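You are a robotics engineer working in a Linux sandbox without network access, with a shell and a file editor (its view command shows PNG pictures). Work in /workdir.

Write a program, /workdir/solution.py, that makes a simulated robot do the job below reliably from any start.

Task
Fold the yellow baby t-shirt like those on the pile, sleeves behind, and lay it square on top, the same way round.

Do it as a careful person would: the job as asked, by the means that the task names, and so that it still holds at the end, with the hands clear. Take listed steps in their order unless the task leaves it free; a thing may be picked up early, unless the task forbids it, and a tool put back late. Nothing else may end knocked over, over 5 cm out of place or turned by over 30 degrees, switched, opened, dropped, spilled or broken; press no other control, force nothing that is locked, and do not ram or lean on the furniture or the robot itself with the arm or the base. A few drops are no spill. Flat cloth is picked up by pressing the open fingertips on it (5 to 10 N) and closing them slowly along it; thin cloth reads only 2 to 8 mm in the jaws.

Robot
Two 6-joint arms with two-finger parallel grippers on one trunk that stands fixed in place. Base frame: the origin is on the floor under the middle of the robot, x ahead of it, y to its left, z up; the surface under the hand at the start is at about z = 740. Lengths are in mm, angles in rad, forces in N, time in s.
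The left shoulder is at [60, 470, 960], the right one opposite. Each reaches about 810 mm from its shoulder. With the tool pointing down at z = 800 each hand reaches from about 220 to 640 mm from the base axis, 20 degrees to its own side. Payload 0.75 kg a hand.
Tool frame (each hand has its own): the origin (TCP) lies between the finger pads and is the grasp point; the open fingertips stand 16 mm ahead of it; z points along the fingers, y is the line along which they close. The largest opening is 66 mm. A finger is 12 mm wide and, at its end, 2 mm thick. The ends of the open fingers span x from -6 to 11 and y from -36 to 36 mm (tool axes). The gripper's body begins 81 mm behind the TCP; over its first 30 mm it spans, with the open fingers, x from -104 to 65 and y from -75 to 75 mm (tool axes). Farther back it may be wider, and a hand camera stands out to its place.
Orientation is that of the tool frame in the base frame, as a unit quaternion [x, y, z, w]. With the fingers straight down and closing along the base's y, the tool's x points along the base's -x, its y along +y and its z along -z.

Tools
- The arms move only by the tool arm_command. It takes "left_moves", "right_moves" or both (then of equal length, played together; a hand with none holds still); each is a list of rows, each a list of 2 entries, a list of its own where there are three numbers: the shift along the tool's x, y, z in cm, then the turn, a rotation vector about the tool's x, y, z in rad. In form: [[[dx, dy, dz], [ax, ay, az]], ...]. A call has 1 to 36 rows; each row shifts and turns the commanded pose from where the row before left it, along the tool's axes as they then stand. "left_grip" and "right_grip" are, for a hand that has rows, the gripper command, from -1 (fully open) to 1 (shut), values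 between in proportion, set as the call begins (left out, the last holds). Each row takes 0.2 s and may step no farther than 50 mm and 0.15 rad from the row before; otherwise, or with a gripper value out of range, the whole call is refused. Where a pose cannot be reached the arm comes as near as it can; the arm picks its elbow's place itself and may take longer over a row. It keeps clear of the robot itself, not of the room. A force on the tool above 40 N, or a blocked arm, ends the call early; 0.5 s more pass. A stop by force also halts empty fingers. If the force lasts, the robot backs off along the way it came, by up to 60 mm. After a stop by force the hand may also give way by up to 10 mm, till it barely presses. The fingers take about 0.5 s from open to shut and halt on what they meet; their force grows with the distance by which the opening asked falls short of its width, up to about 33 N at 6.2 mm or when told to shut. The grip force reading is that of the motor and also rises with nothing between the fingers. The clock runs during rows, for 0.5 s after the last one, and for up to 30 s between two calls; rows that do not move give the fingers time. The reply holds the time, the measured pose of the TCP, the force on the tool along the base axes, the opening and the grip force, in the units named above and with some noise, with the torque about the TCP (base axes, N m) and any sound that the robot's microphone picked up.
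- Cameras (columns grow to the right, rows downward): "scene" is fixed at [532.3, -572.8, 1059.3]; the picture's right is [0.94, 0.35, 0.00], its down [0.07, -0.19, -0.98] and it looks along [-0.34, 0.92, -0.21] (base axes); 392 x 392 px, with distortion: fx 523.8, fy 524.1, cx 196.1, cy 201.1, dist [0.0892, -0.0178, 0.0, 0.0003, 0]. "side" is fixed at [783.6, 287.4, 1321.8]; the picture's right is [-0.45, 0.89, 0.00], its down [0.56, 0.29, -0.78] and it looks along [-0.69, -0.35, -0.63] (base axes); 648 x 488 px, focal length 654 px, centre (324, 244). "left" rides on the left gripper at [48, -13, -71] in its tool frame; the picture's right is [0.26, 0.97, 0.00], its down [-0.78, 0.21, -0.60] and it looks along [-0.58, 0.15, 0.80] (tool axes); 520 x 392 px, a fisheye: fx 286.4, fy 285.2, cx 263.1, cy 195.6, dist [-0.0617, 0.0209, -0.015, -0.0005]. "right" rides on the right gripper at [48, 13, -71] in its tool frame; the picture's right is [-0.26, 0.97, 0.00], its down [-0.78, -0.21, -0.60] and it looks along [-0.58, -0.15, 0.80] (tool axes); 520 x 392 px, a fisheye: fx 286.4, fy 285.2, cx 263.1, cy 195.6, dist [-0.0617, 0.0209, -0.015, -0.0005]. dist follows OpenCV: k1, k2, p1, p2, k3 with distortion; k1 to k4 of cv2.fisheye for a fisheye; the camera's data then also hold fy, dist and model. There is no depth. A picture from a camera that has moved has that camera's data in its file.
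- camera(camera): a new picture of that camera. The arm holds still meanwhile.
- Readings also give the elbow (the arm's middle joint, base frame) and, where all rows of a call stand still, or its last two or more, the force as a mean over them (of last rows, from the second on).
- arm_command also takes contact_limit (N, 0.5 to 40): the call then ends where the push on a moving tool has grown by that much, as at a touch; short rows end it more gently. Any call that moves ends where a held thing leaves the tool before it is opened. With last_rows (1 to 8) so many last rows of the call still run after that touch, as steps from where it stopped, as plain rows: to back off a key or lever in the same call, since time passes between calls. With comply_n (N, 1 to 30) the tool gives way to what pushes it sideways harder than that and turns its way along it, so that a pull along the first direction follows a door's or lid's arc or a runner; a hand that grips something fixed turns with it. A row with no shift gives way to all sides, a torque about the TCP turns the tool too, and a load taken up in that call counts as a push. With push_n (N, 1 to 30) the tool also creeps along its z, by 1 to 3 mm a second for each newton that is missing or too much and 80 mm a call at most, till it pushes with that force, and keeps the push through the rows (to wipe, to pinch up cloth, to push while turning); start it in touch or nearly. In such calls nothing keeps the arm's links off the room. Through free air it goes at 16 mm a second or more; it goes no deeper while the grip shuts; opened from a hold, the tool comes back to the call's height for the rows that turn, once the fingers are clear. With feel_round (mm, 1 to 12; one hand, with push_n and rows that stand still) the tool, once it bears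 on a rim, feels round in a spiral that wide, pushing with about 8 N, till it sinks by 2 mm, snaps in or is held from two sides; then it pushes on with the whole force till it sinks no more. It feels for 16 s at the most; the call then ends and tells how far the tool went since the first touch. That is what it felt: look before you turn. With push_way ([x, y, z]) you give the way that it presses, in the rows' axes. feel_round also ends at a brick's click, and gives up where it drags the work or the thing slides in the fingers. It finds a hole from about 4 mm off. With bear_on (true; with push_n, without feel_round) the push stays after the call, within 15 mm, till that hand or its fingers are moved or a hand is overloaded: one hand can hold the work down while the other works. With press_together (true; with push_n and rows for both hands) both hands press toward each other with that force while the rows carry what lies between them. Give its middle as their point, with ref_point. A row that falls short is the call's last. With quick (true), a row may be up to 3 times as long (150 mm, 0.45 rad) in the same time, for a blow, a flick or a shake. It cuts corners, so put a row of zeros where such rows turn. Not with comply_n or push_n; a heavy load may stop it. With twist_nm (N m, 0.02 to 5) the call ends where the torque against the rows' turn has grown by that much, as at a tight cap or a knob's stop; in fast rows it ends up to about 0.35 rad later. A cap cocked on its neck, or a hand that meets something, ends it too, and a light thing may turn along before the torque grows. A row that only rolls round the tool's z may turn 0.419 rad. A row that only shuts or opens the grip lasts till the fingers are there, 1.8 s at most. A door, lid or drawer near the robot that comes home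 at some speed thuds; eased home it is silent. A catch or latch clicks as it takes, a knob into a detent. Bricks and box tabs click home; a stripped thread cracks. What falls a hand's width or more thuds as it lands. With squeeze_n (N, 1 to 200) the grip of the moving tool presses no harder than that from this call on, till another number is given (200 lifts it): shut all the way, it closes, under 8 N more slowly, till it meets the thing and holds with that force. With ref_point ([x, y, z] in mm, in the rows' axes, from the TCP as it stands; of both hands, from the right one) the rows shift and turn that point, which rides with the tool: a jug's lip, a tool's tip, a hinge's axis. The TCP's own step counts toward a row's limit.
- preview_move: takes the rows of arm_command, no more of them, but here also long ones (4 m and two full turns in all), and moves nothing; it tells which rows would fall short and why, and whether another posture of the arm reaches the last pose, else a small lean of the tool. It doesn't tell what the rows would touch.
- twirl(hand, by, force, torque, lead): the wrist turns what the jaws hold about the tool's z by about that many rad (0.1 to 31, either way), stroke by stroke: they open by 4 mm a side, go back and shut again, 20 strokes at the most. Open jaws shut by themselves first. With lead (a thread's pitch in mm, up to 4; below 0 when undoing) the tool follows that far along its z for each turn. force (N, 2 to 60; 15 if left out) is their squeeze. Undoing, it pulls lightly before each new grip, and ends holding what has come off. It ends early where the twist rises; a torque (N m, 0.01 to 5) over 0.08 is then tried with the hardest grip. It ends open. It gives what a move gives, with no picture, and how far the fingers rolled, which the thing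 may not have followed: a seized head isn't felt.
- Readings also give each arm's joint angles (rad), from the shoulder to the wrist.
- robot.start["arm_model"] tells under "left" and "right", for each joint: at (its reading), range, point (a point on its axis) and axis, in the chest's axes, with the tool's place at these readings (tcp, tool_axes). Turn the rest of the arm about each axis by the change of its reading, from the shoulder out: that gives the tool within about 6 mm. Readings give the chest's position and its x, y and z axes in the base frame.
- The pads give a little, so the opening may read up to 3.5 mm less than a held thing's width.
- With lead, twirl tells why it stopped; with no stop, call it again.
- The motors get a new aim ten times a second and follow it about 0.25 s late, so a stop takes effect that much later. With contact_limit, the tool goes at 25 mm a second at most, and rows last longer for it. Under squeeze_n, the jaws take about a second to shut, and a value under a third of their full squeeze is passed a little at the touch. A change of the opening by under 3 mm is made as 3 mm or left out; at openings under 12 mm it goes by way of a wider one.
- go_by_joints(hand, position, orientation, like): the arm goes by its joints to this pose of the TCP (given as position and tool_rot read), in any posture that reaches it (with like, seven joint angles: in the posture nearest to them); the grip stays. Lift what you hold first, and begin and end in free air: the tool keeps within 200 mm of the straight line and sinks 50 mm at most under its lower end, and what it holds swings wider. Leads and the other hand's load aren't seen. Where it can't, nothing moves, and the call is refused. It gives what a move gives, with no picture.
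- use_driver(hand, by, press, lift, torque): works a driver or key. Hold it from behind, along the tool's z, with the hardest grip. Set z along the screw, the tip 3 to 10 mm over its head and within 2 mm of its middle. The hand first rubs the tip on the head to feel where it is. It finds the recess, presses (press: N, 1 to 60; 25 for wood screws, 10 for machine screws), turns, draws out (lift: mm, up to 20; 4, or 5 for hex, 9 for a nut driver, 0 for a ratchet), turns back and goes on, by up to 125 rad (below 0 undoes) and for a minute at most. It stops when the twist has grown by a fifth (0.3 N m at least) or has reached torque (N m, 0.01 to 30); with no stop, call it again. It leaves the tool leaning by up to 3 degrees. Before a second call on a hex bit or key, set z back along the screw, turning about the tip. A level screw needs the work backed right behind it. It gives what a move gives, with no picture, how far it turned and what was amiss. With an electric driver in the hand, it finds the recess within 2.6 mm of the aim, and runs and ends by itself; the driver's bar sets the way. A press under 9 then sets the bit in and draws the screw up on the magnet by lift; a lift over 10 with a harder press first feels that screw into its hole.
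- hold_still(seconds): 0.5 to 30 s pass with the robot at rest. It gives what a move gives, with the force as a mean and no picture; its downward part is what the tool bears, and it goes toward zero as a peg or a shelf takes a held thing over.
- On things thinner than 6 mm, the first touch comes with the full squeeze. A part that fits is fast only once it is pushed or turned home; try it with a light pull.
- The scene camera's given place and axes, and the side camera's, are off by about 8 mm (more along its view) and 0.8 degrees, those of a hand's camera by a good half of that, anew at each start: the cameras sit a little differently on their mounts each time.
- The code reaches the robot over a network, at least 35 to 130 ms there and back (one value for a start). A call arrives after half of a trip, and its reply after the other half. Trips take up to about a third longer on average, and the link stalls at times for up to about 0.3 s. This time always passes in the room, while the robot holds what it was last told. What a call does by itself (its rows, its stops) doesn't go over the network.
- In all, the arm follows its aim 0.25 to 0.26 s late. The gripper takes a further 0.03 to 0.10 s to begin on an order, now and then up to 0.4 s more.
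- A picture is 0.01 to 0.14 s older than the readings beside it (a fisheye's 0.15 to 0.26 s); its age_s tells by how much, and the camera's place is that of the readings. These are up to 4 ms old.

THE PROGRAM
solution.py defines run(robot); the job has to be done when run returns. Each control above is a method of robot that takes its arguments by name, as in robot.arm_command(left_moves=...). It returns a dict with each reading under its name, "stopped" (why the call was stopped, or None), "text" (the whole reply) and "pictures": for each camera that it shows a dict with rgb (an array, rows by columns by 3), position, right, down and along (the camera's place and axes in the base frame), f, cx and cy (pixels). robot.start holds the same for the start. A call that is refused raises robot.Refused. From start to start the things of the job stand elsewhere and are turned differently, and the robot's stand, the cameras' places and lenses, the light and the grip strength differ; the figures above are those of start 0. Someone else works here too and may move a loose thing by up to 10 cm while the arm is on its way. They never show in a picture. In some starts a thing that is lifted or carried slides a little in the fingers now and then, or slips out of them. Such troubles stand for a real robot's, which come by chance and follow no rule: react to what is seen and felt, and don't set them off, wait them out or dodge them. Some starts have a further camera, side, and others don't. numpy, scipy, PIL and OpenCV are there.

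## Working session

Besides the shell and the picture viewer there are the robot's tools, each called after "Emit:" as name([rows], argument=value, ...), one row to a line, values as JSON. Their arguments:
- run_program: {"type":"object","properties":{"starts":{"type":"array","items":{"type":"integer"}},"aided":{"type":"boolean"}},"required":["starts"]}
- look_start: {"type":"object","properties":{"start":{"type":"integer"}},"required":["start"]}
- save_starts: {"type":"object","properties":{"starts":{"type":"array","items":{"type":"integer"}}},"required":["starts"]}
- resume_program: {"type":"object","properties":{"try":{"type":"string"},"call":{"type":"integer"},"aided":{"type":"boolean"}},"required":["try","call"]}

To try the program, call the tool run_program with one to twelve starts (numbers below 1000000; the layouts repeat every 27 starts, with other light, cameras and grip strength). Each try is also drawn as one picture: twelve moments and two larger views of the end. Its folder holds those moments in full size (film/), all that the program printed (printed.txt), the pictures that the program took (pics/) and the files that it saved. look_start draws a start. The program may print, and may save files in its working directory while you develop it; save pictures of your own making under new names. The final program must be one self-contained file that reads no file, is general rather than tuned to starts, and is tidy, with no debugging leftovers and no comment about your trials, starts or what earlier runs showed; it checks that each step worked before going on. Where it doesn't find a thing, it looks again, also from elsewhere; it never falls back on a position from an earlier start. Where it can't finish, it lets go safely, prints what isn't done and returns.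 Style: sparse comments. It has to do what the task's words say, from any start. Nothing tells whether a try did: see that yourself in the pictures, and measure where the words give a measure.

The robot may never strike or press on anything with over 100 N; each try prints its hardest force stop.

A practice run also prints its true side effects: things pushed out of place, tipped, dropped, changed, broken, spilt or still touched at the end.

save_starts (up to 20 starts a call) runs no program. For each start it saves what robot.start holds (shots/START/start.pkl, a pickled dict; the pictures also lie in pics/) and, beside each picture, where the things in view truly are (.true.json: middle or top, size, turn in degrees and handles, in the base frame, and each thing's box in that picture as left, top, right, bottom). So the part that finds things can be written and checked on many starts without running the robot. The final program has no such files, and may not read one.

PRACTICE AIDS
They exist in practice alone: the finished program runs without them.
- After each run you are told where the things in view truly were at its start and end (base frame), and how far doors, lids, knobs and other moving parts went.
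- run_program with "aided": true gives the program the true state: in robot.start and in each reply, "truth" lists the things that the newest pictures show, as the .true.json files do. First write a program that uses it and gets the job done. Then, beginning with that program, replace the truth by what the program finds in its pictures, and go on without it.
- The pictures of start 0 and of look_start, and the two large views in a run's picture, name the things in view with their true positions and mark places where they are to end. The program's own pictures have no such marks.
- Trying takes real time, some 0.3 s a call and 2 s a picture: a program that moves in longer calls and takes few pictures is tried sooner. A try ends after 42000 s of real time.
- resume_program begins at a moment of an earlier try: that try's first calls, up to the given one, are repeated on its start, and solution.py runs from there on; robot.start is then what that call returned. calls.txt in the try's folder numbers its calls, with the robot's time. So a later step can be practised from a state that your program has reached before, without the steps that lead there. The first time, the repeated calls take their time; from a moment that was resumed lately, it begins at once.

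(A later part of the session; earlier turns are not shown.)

View /workdir/dev/m1.png

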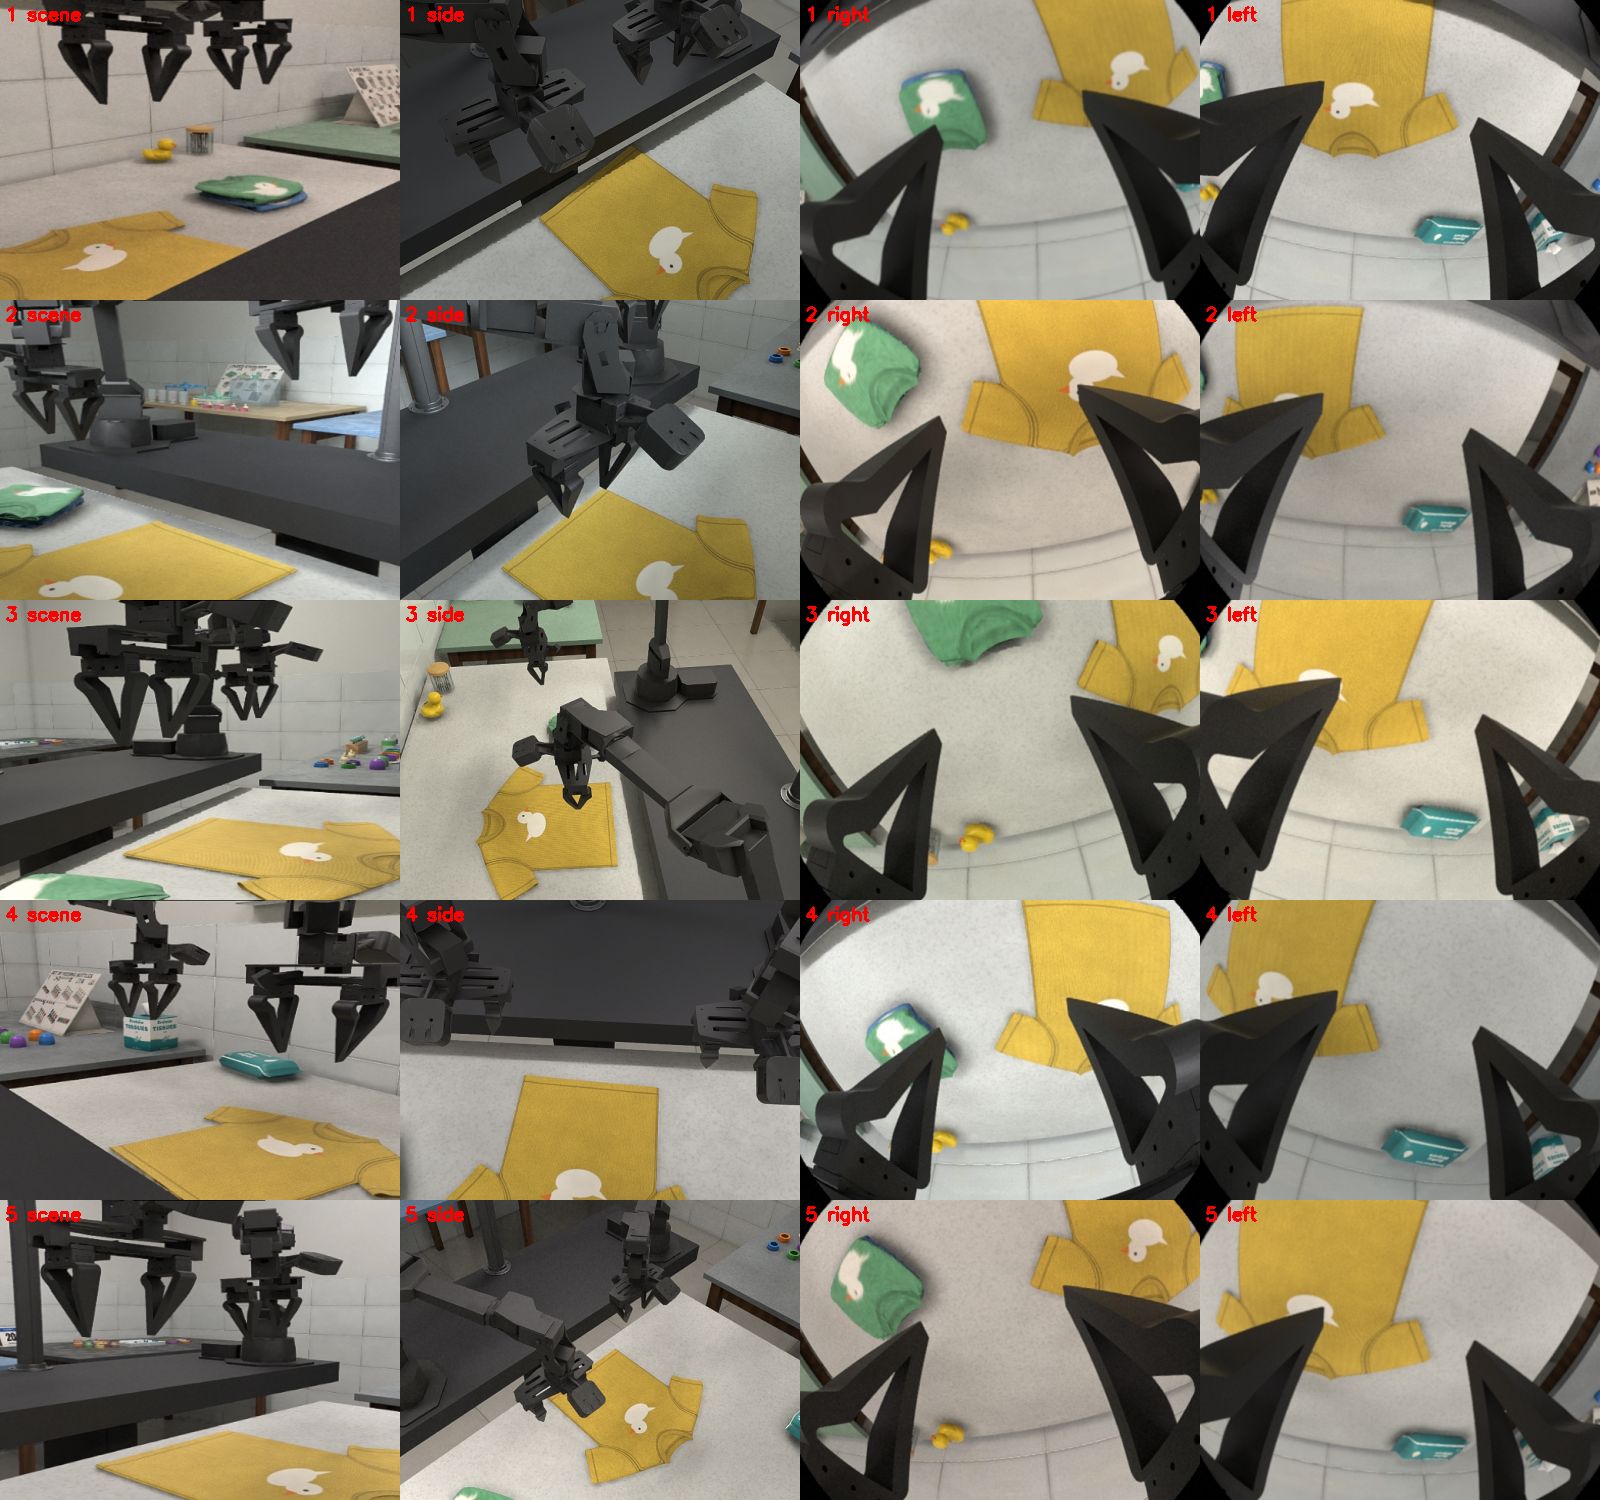

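View /workdir/dev/m2.png

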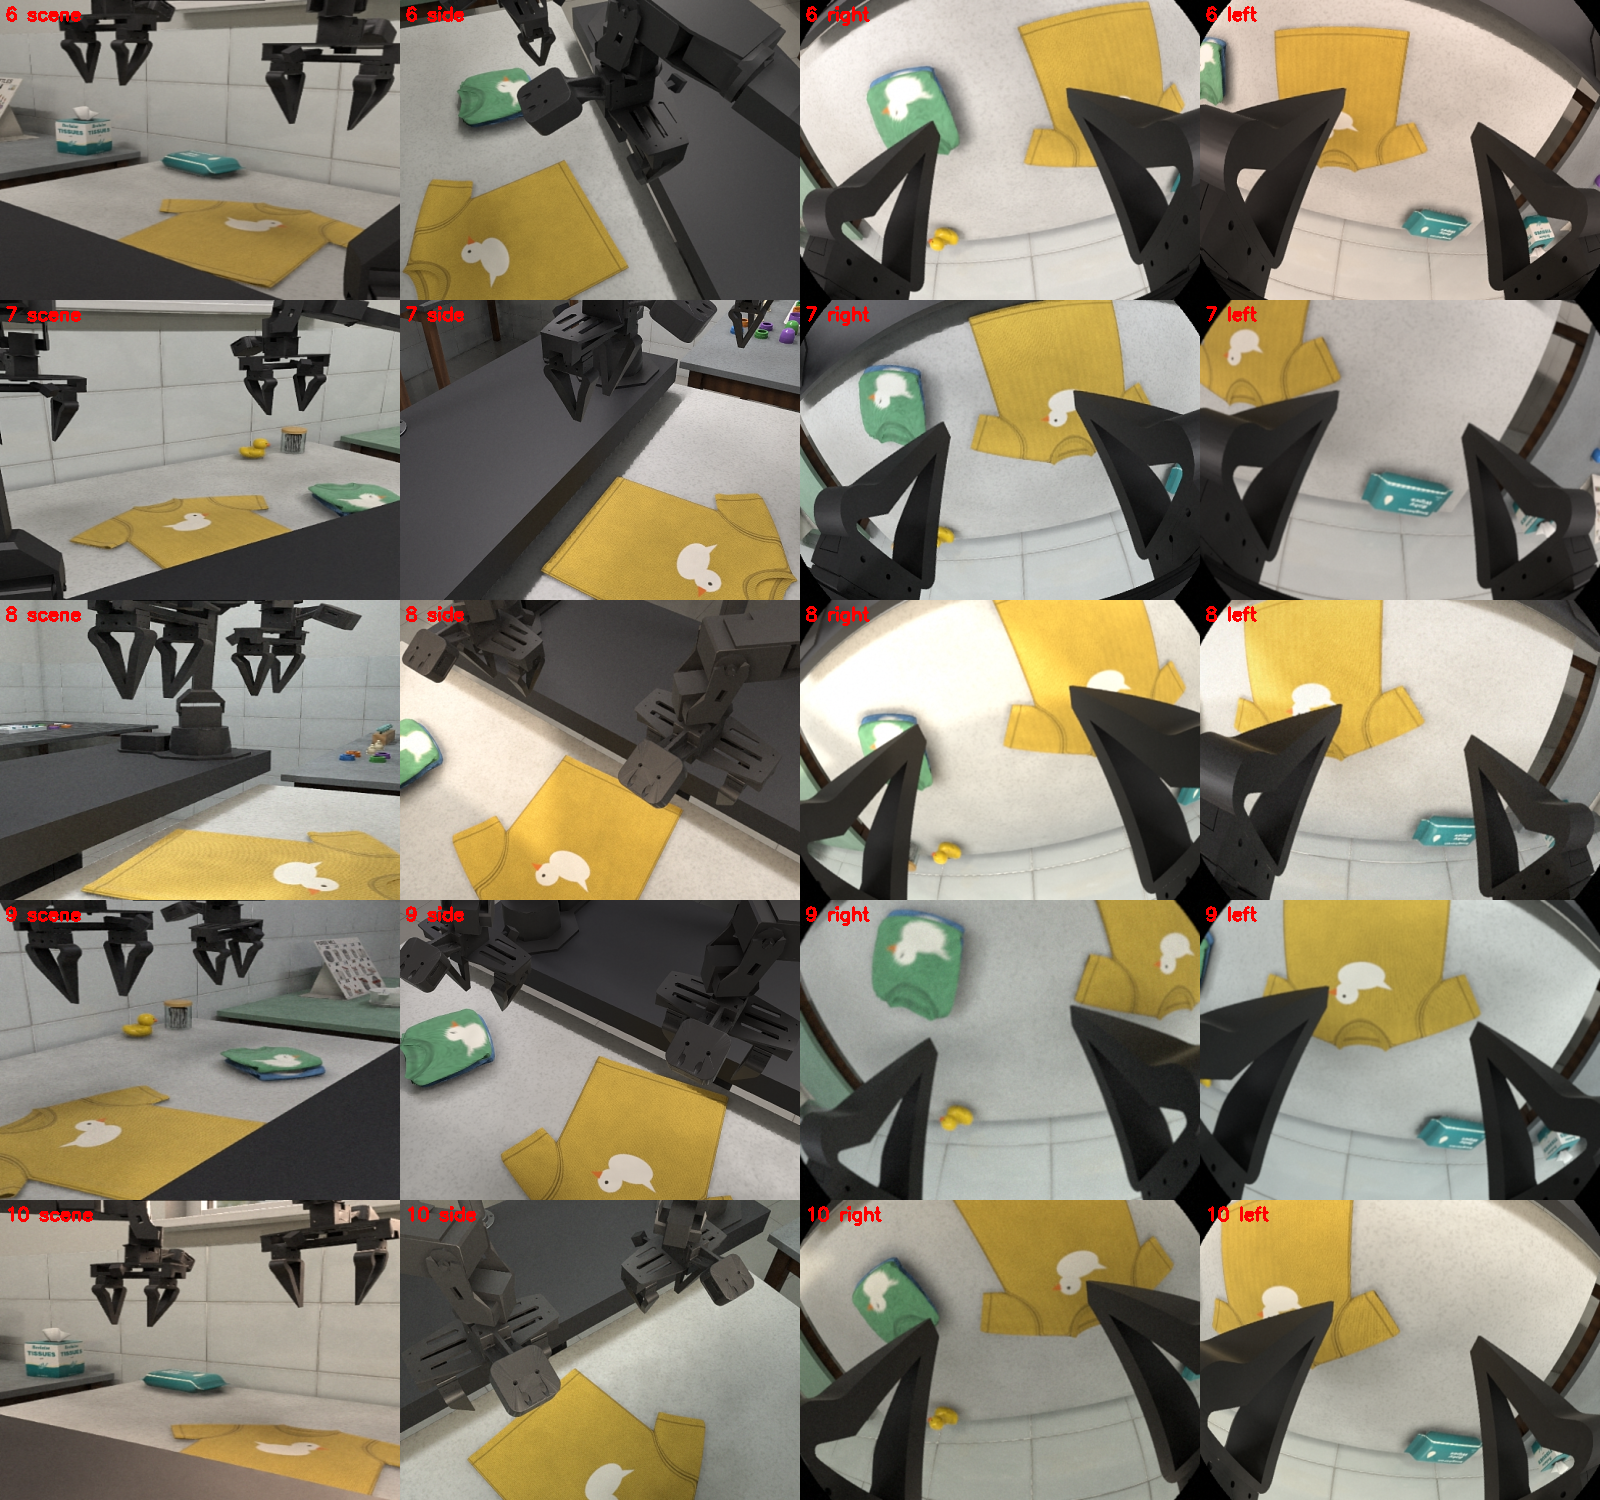

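```bash
cd /workdir; cat > solution.py <<'E'
import numpy as np, time, pickle
from scipy.spatial.transform import Rotation as Rot

def pose(r,h):
    return np.array(r[h+'_position'],float), Rot.from_quat(r[h+'_tool_rot'])

def rows_to(p0,R0,p1,R1,step=30,turn=0.12):
    rv=(R0.inv()*R1).as_rotvec()
    n=int(max(1,np.ceil(np.linalg.norm(p1-p0)/step),np.ceil(np.linalg.norm(rv)/turn)))
    rows=[];R=R0
    for i in range(n):
        rows.append([list(map(float,R.inv().apply((p1-p0)/n)/10)),list(map(float,rv/n))])
        R=R*Rot.from_rotvec(rv/n)
    return rows
DOWN=Rot.from_quat([0,1,0,0])
Z=[[0,0,0],[0,0,0]]
def show(tag,r,h):
    p,R=pose(r,h)
    print(tag,'t',r['time'],p,np.degrees((R*DOWN.inv()).as_rotvec()).round(1),r[h+'_wrist_force'],r[h+'_opening'],r[h+'_gripper_force'],r['stopped'],list(r.get('pictures',{})))
def run(robot):
    print([m for m in dir(robot) if not m.startswith('_')])
    r=robot.start
    T=r['truth'];print(T)
    p,R=pose(r,'right')
    for i in range(3):
        r=robot.arm_command(right_moves=[Z]);show('zero',r,'right')
    print(r['text'])
    tgt=np.array([300,-350,950.])
    r=robot.arm_command(right_moves=rows_to(p,R,tgt,DOWN));show('go',r,'right')
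    for i in range(2):
        r=robot.arm_command(right_moves=[Z]);show('zero',r,'right')
    r=robot.camera(camera='right');print(r['text'],r.keys())
    R2=Rot.from_rotvec([0,0.5,0])*DOWN
    t2=np.array([300,-350,900.])
    r=robot.arm_command(right_moves=rows_to(tgt,DOWN,t2,R2));show('go',r,'right')
    r=robot.camera(camera='right')
    print(robot.preview_move(right_moves=rows_to(t2,R2,np.array([500,100,750.]),DOWN,step=300,turn=1))['text'])
    # pinch
    p,R=pose(robot.start,'left')
    a=np.array([310,150,800.])
    r=robot.arm_command(left_moves=rows_to(p,R,a,DOWN));show('go',r,'left')
    r=robot.camera(camera='left')
    b=np.array([310,150,765.])
    r=robot.arm_command(left_moves=rows_to(a,DOWN,b,DOWN));show('go',r,'left')
    r=robot.arm_command(left_moves=[Z]*8,push_n=7);show('push',r,'left');print(r['text'])
    r=robot.camera(camera='left')
    for g in [-0.6,-0.2,0.2,0.6,1]:
        r=robot.arm_command(left_moves=[Z]*2,push_n=7,left_grip=g);show('close',r,'left')
    r=robot.camera(camera='left')
    r=robot.arm_command(left_moves=[[[0,0,-2],[0,0,0]]]*5);show('lift',r,'left')
    r=robot.camera(camera='left');r=robot.camera(camera='side');r=robot.camera(camera='scene')
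    r=robot.arm_command(left_moves=[[[0,0,-3],[0,0,0]]]*6);show('lift',r,'left')
    r=robot.camera(camera='left');r=robot.camera(camera='side');r=robot.camera(camera='scene')
E
```

```text
(no output)
```

Emit:
run_program(starts=[0], aided=true)

```text
start 0: the program ran to its end; ended at 24 s after 29 calls; force stops 0; side effects: baby tee is still touched; picture: runs/004_start0/film.png
truly, at the start (base frame, mm): baby t-shirt middle [462.0, 69.0, 742.0], its own corners (two of the hem, then the upper outer ends) [[276.0, 199.0, 742.0], [283.0, -70.0, 744.0], [554.0, -138.0, 743.0], [544.0, 280.0, 743.0]], the middle of its top edge [622.0, 73.0, 742.0], 100% lying open; folded baby t-shirt middle [339.0, -351.0, 770.0], turned -54.0 degrees; folded baby t-shirt middle [340.0, -361.0, 750.0], turned -57.0 degrees
truly, at the end (base frame, mm): baby t-shirt middle [337.0, 137.0, 846.0], its own corners (two of the hem, then the upper outer ends) [[271.0, 164.0, 991.0], [275.0, 132.0, 823.0], [347.0, -22.0, 741.0], [269.0, 154.0, 784.0]], the middle of its top edge [428.0, 183.0, 742.0], 30% lying open; folded baby t-shirt middle [339.0, -351.0, 770.0], turned -54.0 degrees; folded baby t-shirt middle [340.0, -361.0, 750.0], turned -57.0 degrees
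304, 0.0, 1.388, 0.002, 1.477, 0.902]
right_elbow: [150.2, -355.1, 1229.0]
right joints allow a turn about the tool's z of: [2.094, -3.84]
chest position: [0.0, -0.0, 959.8]
chest axes: [[1.0, 0.0, 0.0], [0.0, 1.0, 0.0], [0.0, 0.0, 1.0]]
go t 4.5 [ 301.2 -346.   950.1] [ 0.2  0.3 -0.2] [3.9, 3.0, -0.1] 65.9 0.1 None []
zero t 5.2 [ 300.9 -346.1  949.6] [ 0.3  0.3 -0.1] [3.5, 3.2, 0.3] 65.9 0.1 None []
zero t 6.0 [ 300.9 -346.1  949.6] [ 0.3  0.3 -0.1] [4.0, 3.5, 0.5] 65.9 0.1 None []
taken dict_keys(['stopped', 'text', 'taken', 'truth', 'pictures'])
go t 7.6 [ 297.7 -347.7  901. ] [ 0.5 28.1  0.1] [-4.4, -0.8, -0.2] 65.9 0.1 None []
right hand would fall short: row 2 (row 2: joint 2 at its end (1 is at the shoulder); short by 149.0 mm and 0.14 rad; no clear posture reaches the last pose from here)
go t 10.1 [315.8 151.3 805.7] [-0.5 -0.5  0. ] [0.9, 0.1, 2.2] 65.9 0.1 None []
go t 11.1 [316.6 149.7 770.3] [-0.5 -0.5  0. ] [0.8, 0.0, 2.0] 65.9 0.0 None []
push t 13.2 [317.2 148.9 758.8] [-0.6 -0.7  0.1] [-2.1, 2.1, 12.6] 65.9 0.1 None []
time: 13.2
left_position: [317.2, 148.9, 758.8]
left_tool_rot: [-0.001, 1.0, -0.005, 0.006]
left_wrist_force: [-2.1, 2.1, 12.6]
left_mean force: [-0.69, 1.39, 7.69]
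left_torque: [0.36, 0.04, -0.01]
left_opening: 65.9
left_gripper_force: 0.1
left_joint angles: [0.897, 0.557, 0.0, 1.859, -0.003, 0.709, 0.899]
left_elbow: [190.9, 307.1, 1183.1]
right_position: [298.0, -347.4, 901.2]
right_tool_rot: [-0.001, 0.969, 0.005, -0.247]
right_wrist_force: [-3.8, -0.9, -0.3]
right_mean force: [-4.32, -0.68, 0.06]
right_torque: [-0.06, -0.11, -0.05]
right_opening: 65.9
right_gripper_force: 0.1
right_joint angles: [0.349, 0.164, 0.0, 2.009, 0.173, 1.442, 0.281]
right_elbow: [161.1, -433.2, 1246.2]
left joints allow a turn about the tool's z of: [3.84, -2.094]
chest position: [-0.1, -0.0, 959.8]
chest axes: [[1.0, 0.0, 0.0002], [0.0, 1.0, 0.0], [-0.0002, 0.0, 1.0]]
close t 14.6 [317.2 148.9 758.8] [-0.6 -0.7  0. ] [0.8, 1.0, 8.3] 51.3 0.8 None []
close t 15.8 [317.7 148.5 758.8] [-0.8 -0.8  0.1] [-0.2, 1.1, 10.0] 38.6 0.4 None []
close t 17.5 [317.1 148.9 758.6] [-0.5 -0.7  0.2] [-0.8, 3.3, 6.9] 24.3 0.3 None []
close t 18.8 [317.1 148.4 758.4] [-0.7 -0.7  0.3] [-0.4, 2.0, 9.4] 11.9 0.9 None []
close t 20.4 [317.2 148.2 758.5] [-0.7 -0.6  0.3] [-2.7, 3.6, 9.7] 4.1 33.0 None []
lift t 22.0 [312.  155.4 842.4] [1.1 0.7 0.5] [0.8, -0.7, -3.6] 4.1 32.5 None []
lift t 23.9 [ 312.9  153.6 1020.3] [1.  0.3 0.3] [1.2, 0.6, -3.1] 4.1 33.0 None []
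```

View /workdir/runs/004_start0/film.png

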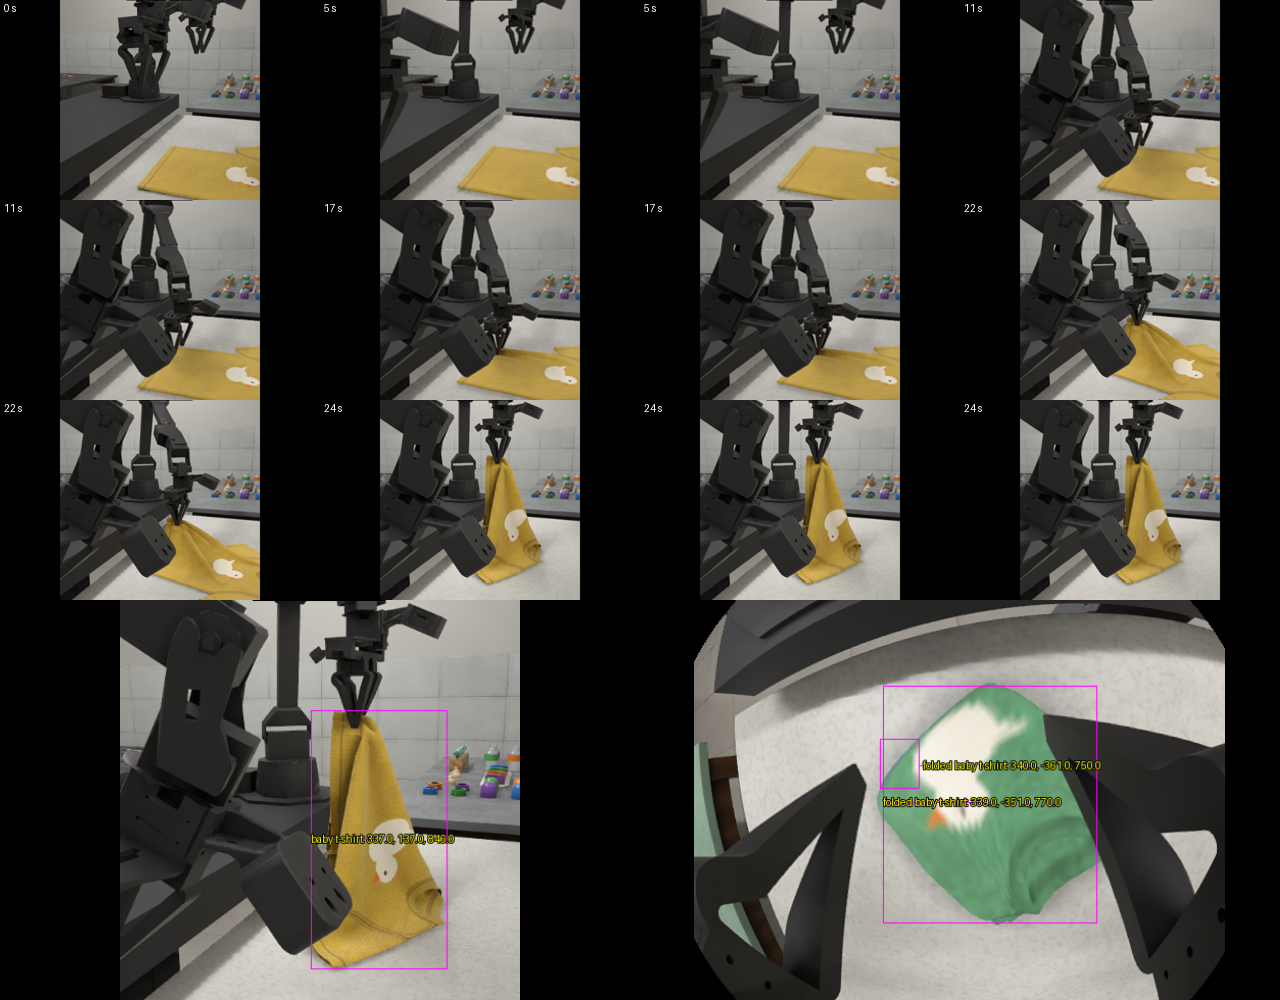

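```bash
cd /workdir/runs/004_start0; ls -R . ; head -c 3500 printed.txt; cat calls.txt | cut -c1-150
```

```text
.:
calls.txt
film
film.png
pics
printed.txt
solution.py

./film:
00_0s.png
01_5s.png
02_5s.png
03_11s.png
04_11s.png
05_17s.png
06_17s.png
07_22s.png
08_22s.png
09_24s.png
10_24s.png
11_24s.png

./pics:
000_left.json
000_left.png
000_right.json
000_right.png
000_scene.json
000_scene.png
000_side.json
000_side.png
008_right.json
008_right.png
010_right.json
010_right.png
013_left.json
013_left.png
017_left.json
017_left.png
024_left.json
024_left.png
026_left.json
026_left.png
027_side.json
027_side.png
028_scene.json
028_scene.png
030_left.json
030_left.png
031_side.json
031_side.png
032_scene.json
032_scene.png
['Refused', 'start']
[{'name': 'baby t-shirt', 'centre': [462.0, 69.0, 742.0], 'corners': [[554.0, -138.0, 743.0], [544.0, 280.0, 743.0], [276.0, 199.0, 742.0], [283.0, -70.0, 744.0]], 'top_z': 749.0, 'own_corners': [[276.0, 199.0, 742.0], [283.0, -70.0, 744.0], [554.0, -138.0, 743.0], [544.0, 280.0, 743.0]], 'lies_open': 1.0, 'neck': [622.0, 73.0, 742.0]}, {'name': 'folded baby t-shirt', 'centre': [339.0, -351.0, 770.0], 'size': [163.0, 178.0, 20.0], 'yaw': -54.0, 'tilt': 0, 'foot_top_z': [760.0, 780.0]}, {'name': 'folded baby t-shirt', 'centre': [340.0, -361.0, 750.0], 'size': [163.0, 178.0, 20.0], 'yaw': -57.0, 'tilt': 0, 'foot_top_z': [738.0, 762.0]}]
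zero t 0.8 [ 329.8 -123.5  992.9] [-1.1  0.9  0.3] [-2.3, -4.0, -2.0] 65.9 0.0 None []
zero t 1.5 [ 329.8 -123.5  992.9] [-1.1  0.9  0.3] [-2.8, -2.7, -1.0] 65.9 0.1 None []
zero t 2.3 [ 329.8 -123.5  992.9] [-1.1  0.9  0.3] [-2.8, -3.9, -2.1] 65.9 0.0 None []
time: 2.3
left_position: [359.2, 213.4, 1047.6]
left_tool_rot: [0.002, 1.0, 0.008, -0.009]
left_wrist_force: [-1.8, 0.7, -1.1]
left_mean force: [-1.46, 0.98, -0.69]
left_torque: [-0.03, -0.07, 0.0]
left_opening: 65.9
left_gripper_force: 0.0
left_joint angles: [0.709, 0.133, 0.0, 1.445, 0.0, 1.588, 0.705]
left_elbow: [135.0, 406.0, 1248.9]
right_position: [329.8, -123.5, 992.9]
right_tool_rot: [-0.003, 1.0, -0.01, -0.008]
right_wrist_force: [-2.8, -3.9, -2.1]
right_mean force: [-2.61, -3.28, -1.61]
right_torque: [0.14, -0.06, 0.03]
right_opening: 65.9
right_gripper_force: 0.0
right_joint angles: [0.908, 0.304, 0.0, 1.388, 0.002, 1.477, 0.902]
right_elbow: [150.2, -355.1, 1229.0]
right joints allow a turn about the tool's z of: [2.094, -3.84]
chest position: [0.0, -0.0, 959.8]
chest axes: [[1.0, 0.0, 0.0], [0.0, 1.0, 0.0], [0.0, 0.0, 1.0]]
go t 4.5 [ 301.2 -346.   950.1] [ 0.2  0.3 -0.2] [3.9, 3.0, -0.1] 65.9 0.1 None []
zero t 5.2 [ 300.9 -346.1  949.6] [ 0.3  0.3 -0.1] [3.5, 3.2, 0.3] 65.9 0.1 None []
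zero t 6.0 [ 300.9 -346.1  949.6] [ 0.3  0.3 -0.1] [4.0, 3.5, 0.5] 65.9 0.1 None []
taken dict_keys(['stopped', 'text', 'taken', 'truth', 'pictures'])
go t 7.6 [ 297.7 -347.7  901. ] [ 0.5 28.1  0.1] [-4.4, -0.8, -0.2] 65.9 0.1 None []
right hand would fall short: row 2 (row 2: joint 2 at its end (1 is at the shoulder); short by 149.0 mm and 0.14 rad; no clear posture reaches the last pose from here)
go t 10.1 [315.8 151.3 805.7] [-0.5 -0.5  0. ] [0.9, 0.1, 2.2] 65.9 0.1 None []
go t 11.1 [316.6 149.7 770.3] [-0.5 -0.5  0. ] [0.8, 0.0, 2.0] 65.9 0.0 None []
push t 13.2 [317.2 148.9 758.8] [-0.6 -0.7  0.1] [-2.1, 2.1, 12.6] 65.9 0.1 None []
time: 13.2
left_position: [317.2, 148.9, 758.8]
left_tool_rot: [-0.001, 1.0, -0.005, 0.006]
left_wrist_force: [-2.1, 2.1, 12.6]
left_mean force: [-0.69, 1.39, 7.69]
left_torque: [0.36, 0.04, -0.01]
left_opening: 65.9
left_gripper_force: 0.1
left_joint angles: [0.897, 0.557, 0.0, 1.859, -0.003, 0.709, 0.899]
left_elbow: [190.9, 307.1, 1183.1]
right_position: [298.0, -347.4, 901.2]
right_tool_rot: [-0.001, 0.969, 0.005, -0.247]
right_wrist_force: [-3.8, -0.9, -0.3]
right_mean force: [-4.32, -0.68, 0.06]
right_torque: [-0.06, -0.11, -0.05]
right_opening: 65.9
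right_gripper_force: 0.1
right_joint angles: [0.349, 0.164, 0.0, 2.009, 0.173, 1.442, 0.281]
right_elbow: [161.1, -433.2, 1246.2]
left joints allow a turn about the tool's z of: [3.84, -2.094]
chest position: [-0.1, -0.0, 959.8]
chest axes: [[1.0, 0.0, 0.0002], [0.0, 1.0, 0.0], [-0.0002, 0.0, 1.0]]
close t 14.6 [317.2 148.9 758.8] [-0.6 -0.7  0.1 0.8 s arm_command
2 1.5 s arm_command
3 2.3 s arm_command
4 4.5 s arm_command
5 5.2 s arm_command
6 6.0 s arm_command
7 6.0 s camera
8 7.6 s arm_command
9 7.6 s camera
10 7.7 s preview_move
11 10.1 s arm_command
12 10.1 s camera
13 11.1 s arm_command
14 13.2 s arm_command
15 13.3 s camera
16 14.6 s arm_command
17 15.8 s arm_command
18 17.5 s arm_command
19 18.8 s arm_command
20 20.4 s arm_command
21 20.4 s camera
22 22.0 s arm_command
23 22.1 s camera
24 22.1 s camera
25 22.2 s camera
26 23.9 s arm_command
27 24.0 s camera
28 24.1 s camera
29 24.1 s camera
```

```bash
cd /workdir; cat > dev/m.py <<'E'
import cv2,numpy as np,sys,glob,os
out=sys.argv[1];cols=int(sys.argv[2]);W=int(sys.argv[3]);fs=sys.argv[4:]
ims=[]
H=None
for f in fs:
    im=cv2.imread(f)
    if H is None: H=int(W*im.shape[0]/im.shape[1])
    s=min(W/im.shape[1],H/im.shape[0]);im=cv2.resize(im,None,fx=s,fy=s,interpolation=cv2.INTER_AREA if s<1 else cv2.INTER_CUBIC)
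    c=np.zeros((H,W,3),np.uint8);c[:im.shape[0],:im.shape[1]]=im[:H,:W]
    lab=os.path.basename(f)[:-4]
    if len(set(x.split('/')[1] if '/' in x else '' for x in fs))>1: lab=f.split('/')[1]+' '+lab
    cv2.putText(c,lab,(4,14),0,0.45,(0,0,255),1,cv2.LINE_AA);ims.append(c)
while len(ims)%cols: ims.append(np.zeros_like(ims[0]))
cv2.imwrite(out,np.vstack([np.hstack(ims[i:i+cols]) for i in range(0,len(ims),cols)]))
E
P=runs/004_start0/pics; python3 dev/m.py dev/v.png 3 520 $P/008_right.png $P/013_left.png $P/017_left.png $P/024_left.png $P/026_left.png $P/027_side.png $P/030_left.png $P/031_side.png $P/032_scene.png
```

```text
(no output)
```

View /workdir/dev/v.png

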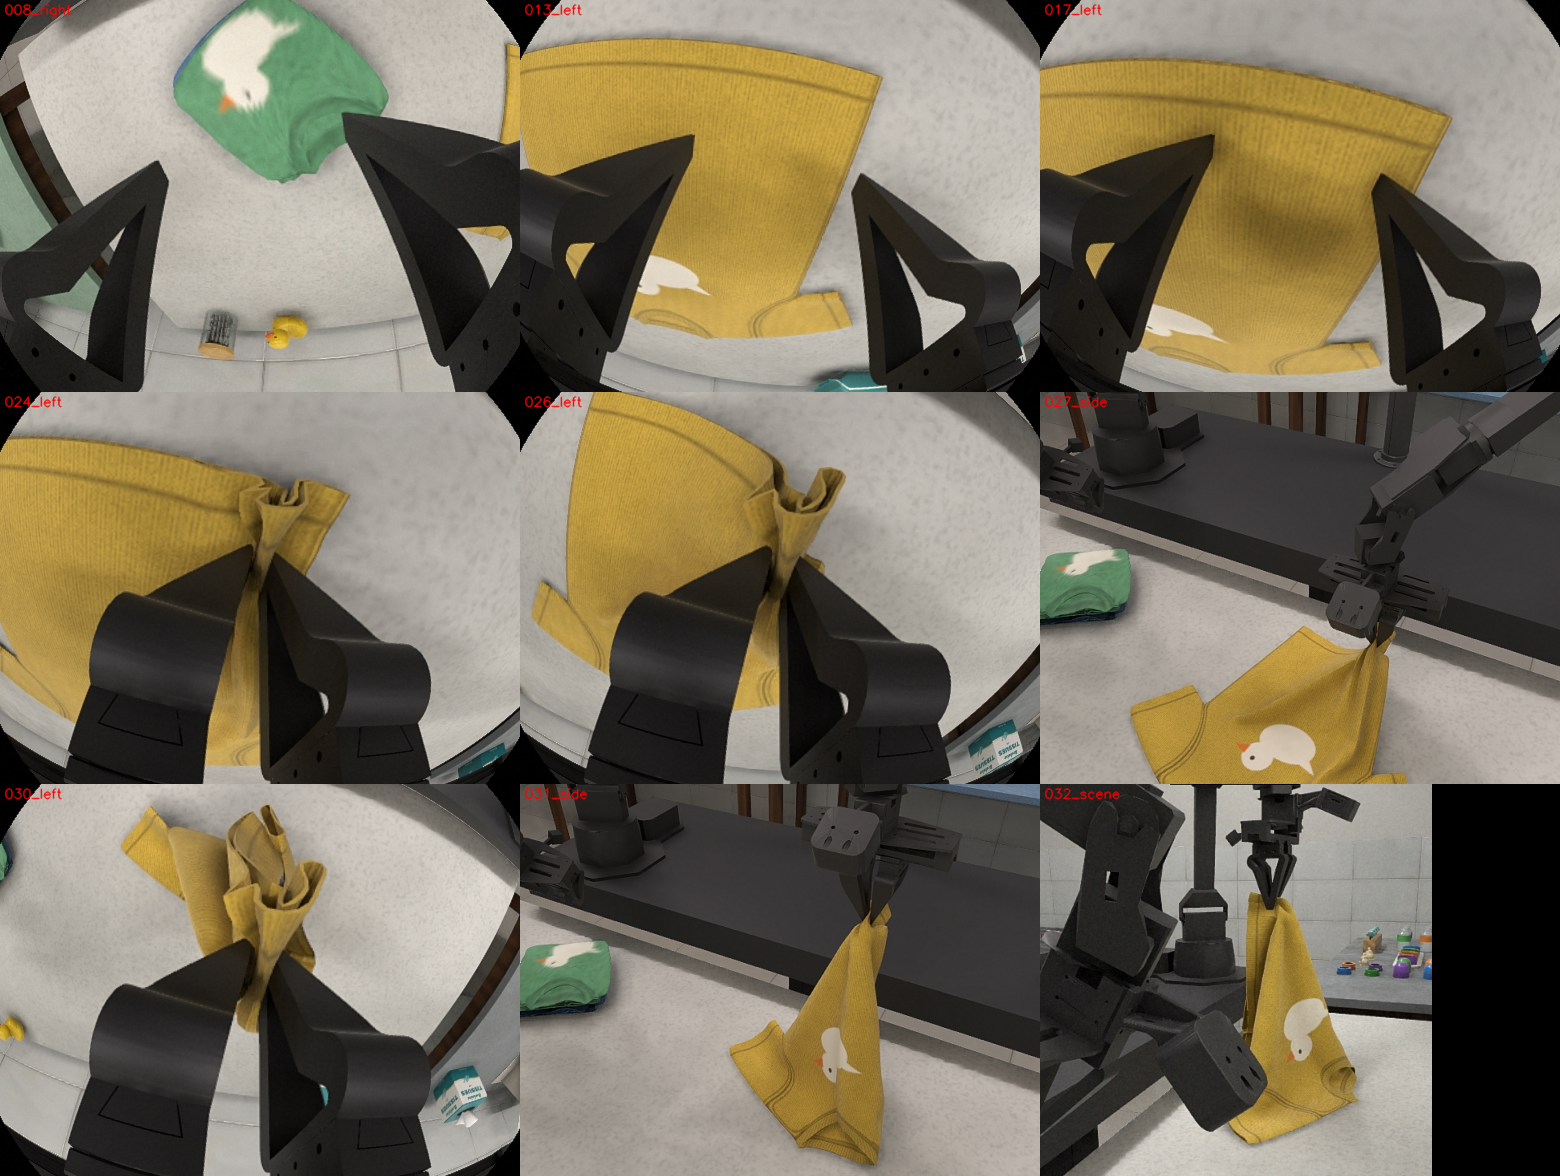

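```bash
cd /workdir; cat > dev/geo.py <<'E'
import numpy as np, cv2, json, pickle, glob
from scipy.spatial.transform import Rotation as Rot
def load(png):
    p=json.load(open(png[:-4]+'.json'))
    p={k:(np.array(v) if isinstance(v,list) else v) for k,v in p.items()}
    p['rgb']=cv2.imread(png)[:,:,::-1].copy();return p
def project(p,X):
    A=np.array([p['right'],p['down'],p['along']])
    c=(X-p['position'])@A.T
    x,y,z=c[...,0],c[...,1],c[...,2]
    f=p['f'];fy=p.get('fy',f)
    if p.get('model')=='fisheye':
        r=np.hypot(x,y)+1e-9;t=np.arctan2(r,z);k=p['dist'];t2=t*t
        td=t*(1+t2*(k[0]+t2*(k[1]+t2*(k[2]+t2*k[3]))))
        ok=t<1.12
        return np.stack([p['cx']+f*td*x/r,p['cy']+fy*td*y/r],-1),ok
    ok=z>1
    x=x/z;y=y/z;r2=x*x+y*y
    if 'dist' in p:
        k=p['dist'];s=1+k[0]*r2+k[1]*r2*r2;ok=ok&(r2<1)
        x,y=x*s+2*k[2]*x*y+k[3]*(r2+2*x*x),y*s+k[2]*(r2+2*y*y)+2*k[3]*x*y
    return np.stack([p['cx']+f*x,p['cy']+fy*y],-1),ok
def top(p,z=742,xr=(100,800),yr=(-650,450),s=1.0):
    xs=np.arange(xr[1],xr[0],-s);ys=np.arange(yr[1],yr[0],-s)
    X=np.stack(list(np.meshgrid(xs,ys,indexing='ij'))+[np.full((len(xs),len(ys)),z)],-1)
    uv,ok=project(p,X);uv[~ok]=-10
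    return cv2.remap(p['rgb'],uv[...,0].astype('f4'),uv[...,1].astype('f4'),cv2.INTER_LINEAR)
def grid(im,xr=(100,800),yr=(-650,450),s=1.0,step=50):
    im=im.copy()
    for x in range(int(np.ceil(xr[0]/step)*step),int(xr[1]),step):
        r=int((xr[1]-x)/s);im[r:r+1,::4]=(0,0,255);cv2.putText(im,str(x),(0,r),0,0.35,(255,0,0),1)
    for y in range(int(np.ceil(yr[0]/step)*step),int(yr[1]),step):
        c=int((yr[1]-y)/s);im[::4,c:c+1]=(0,0,255);cv2.putText(im,str(y),(c,10),0,0.35,(255,0,0),1)
    return im
def truth(i):
    things={}
    for f in glob.glob(f'shots/{i}/pics/*.true.json'):
        for t in json.load(open(f))['things']:
            t.pop('box',None);things[(t['name'],tuple(t['centre']))]=t
    return list(things.values())
E
python3 - <<'E'
import sys;sys.path.insert(0,'dev')
from geo import *
ims=[]
for i,c in [(3,'side'),(5,'side'),(6,'left'),(6,'right'),(6,'side'),(7,'right')]:
    s=pickle.load(open(f'shots/{i}/start.pkl','rb'))
    xr=(50,900);yr=(-700,550);sc=1.6
    im=grid(top(s['pictures'][c],xr=xr,yr=yr,s=sc),xr,yr,sc,100)
    t=[t for t in truth(i) if t['name']=='baby t-shirt'][0]
    for q in t['own_corners']+[t['neck']]:
        cv2.circle(im,(int((yr[1]-q[1])/sc),int((xr[1]-q[0])/sc)),3,(255,0,0),-1)
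    ims.append(im)
cv2.imwrite('dev/v.png',np.vstack([np.hstack(ims[k:k+2]) for k in (0,2,4)])[:,:,::-1])
E
python3 dev/m.py dev/v2.png 7 230 $(for i in $(seq 0 27); do echo shots/$i/pics/000_side.png; done) $(for i in $(seq 0 27); do echo shots/$i/pics/000_scene.png; done)
```

```text
(no output)
```

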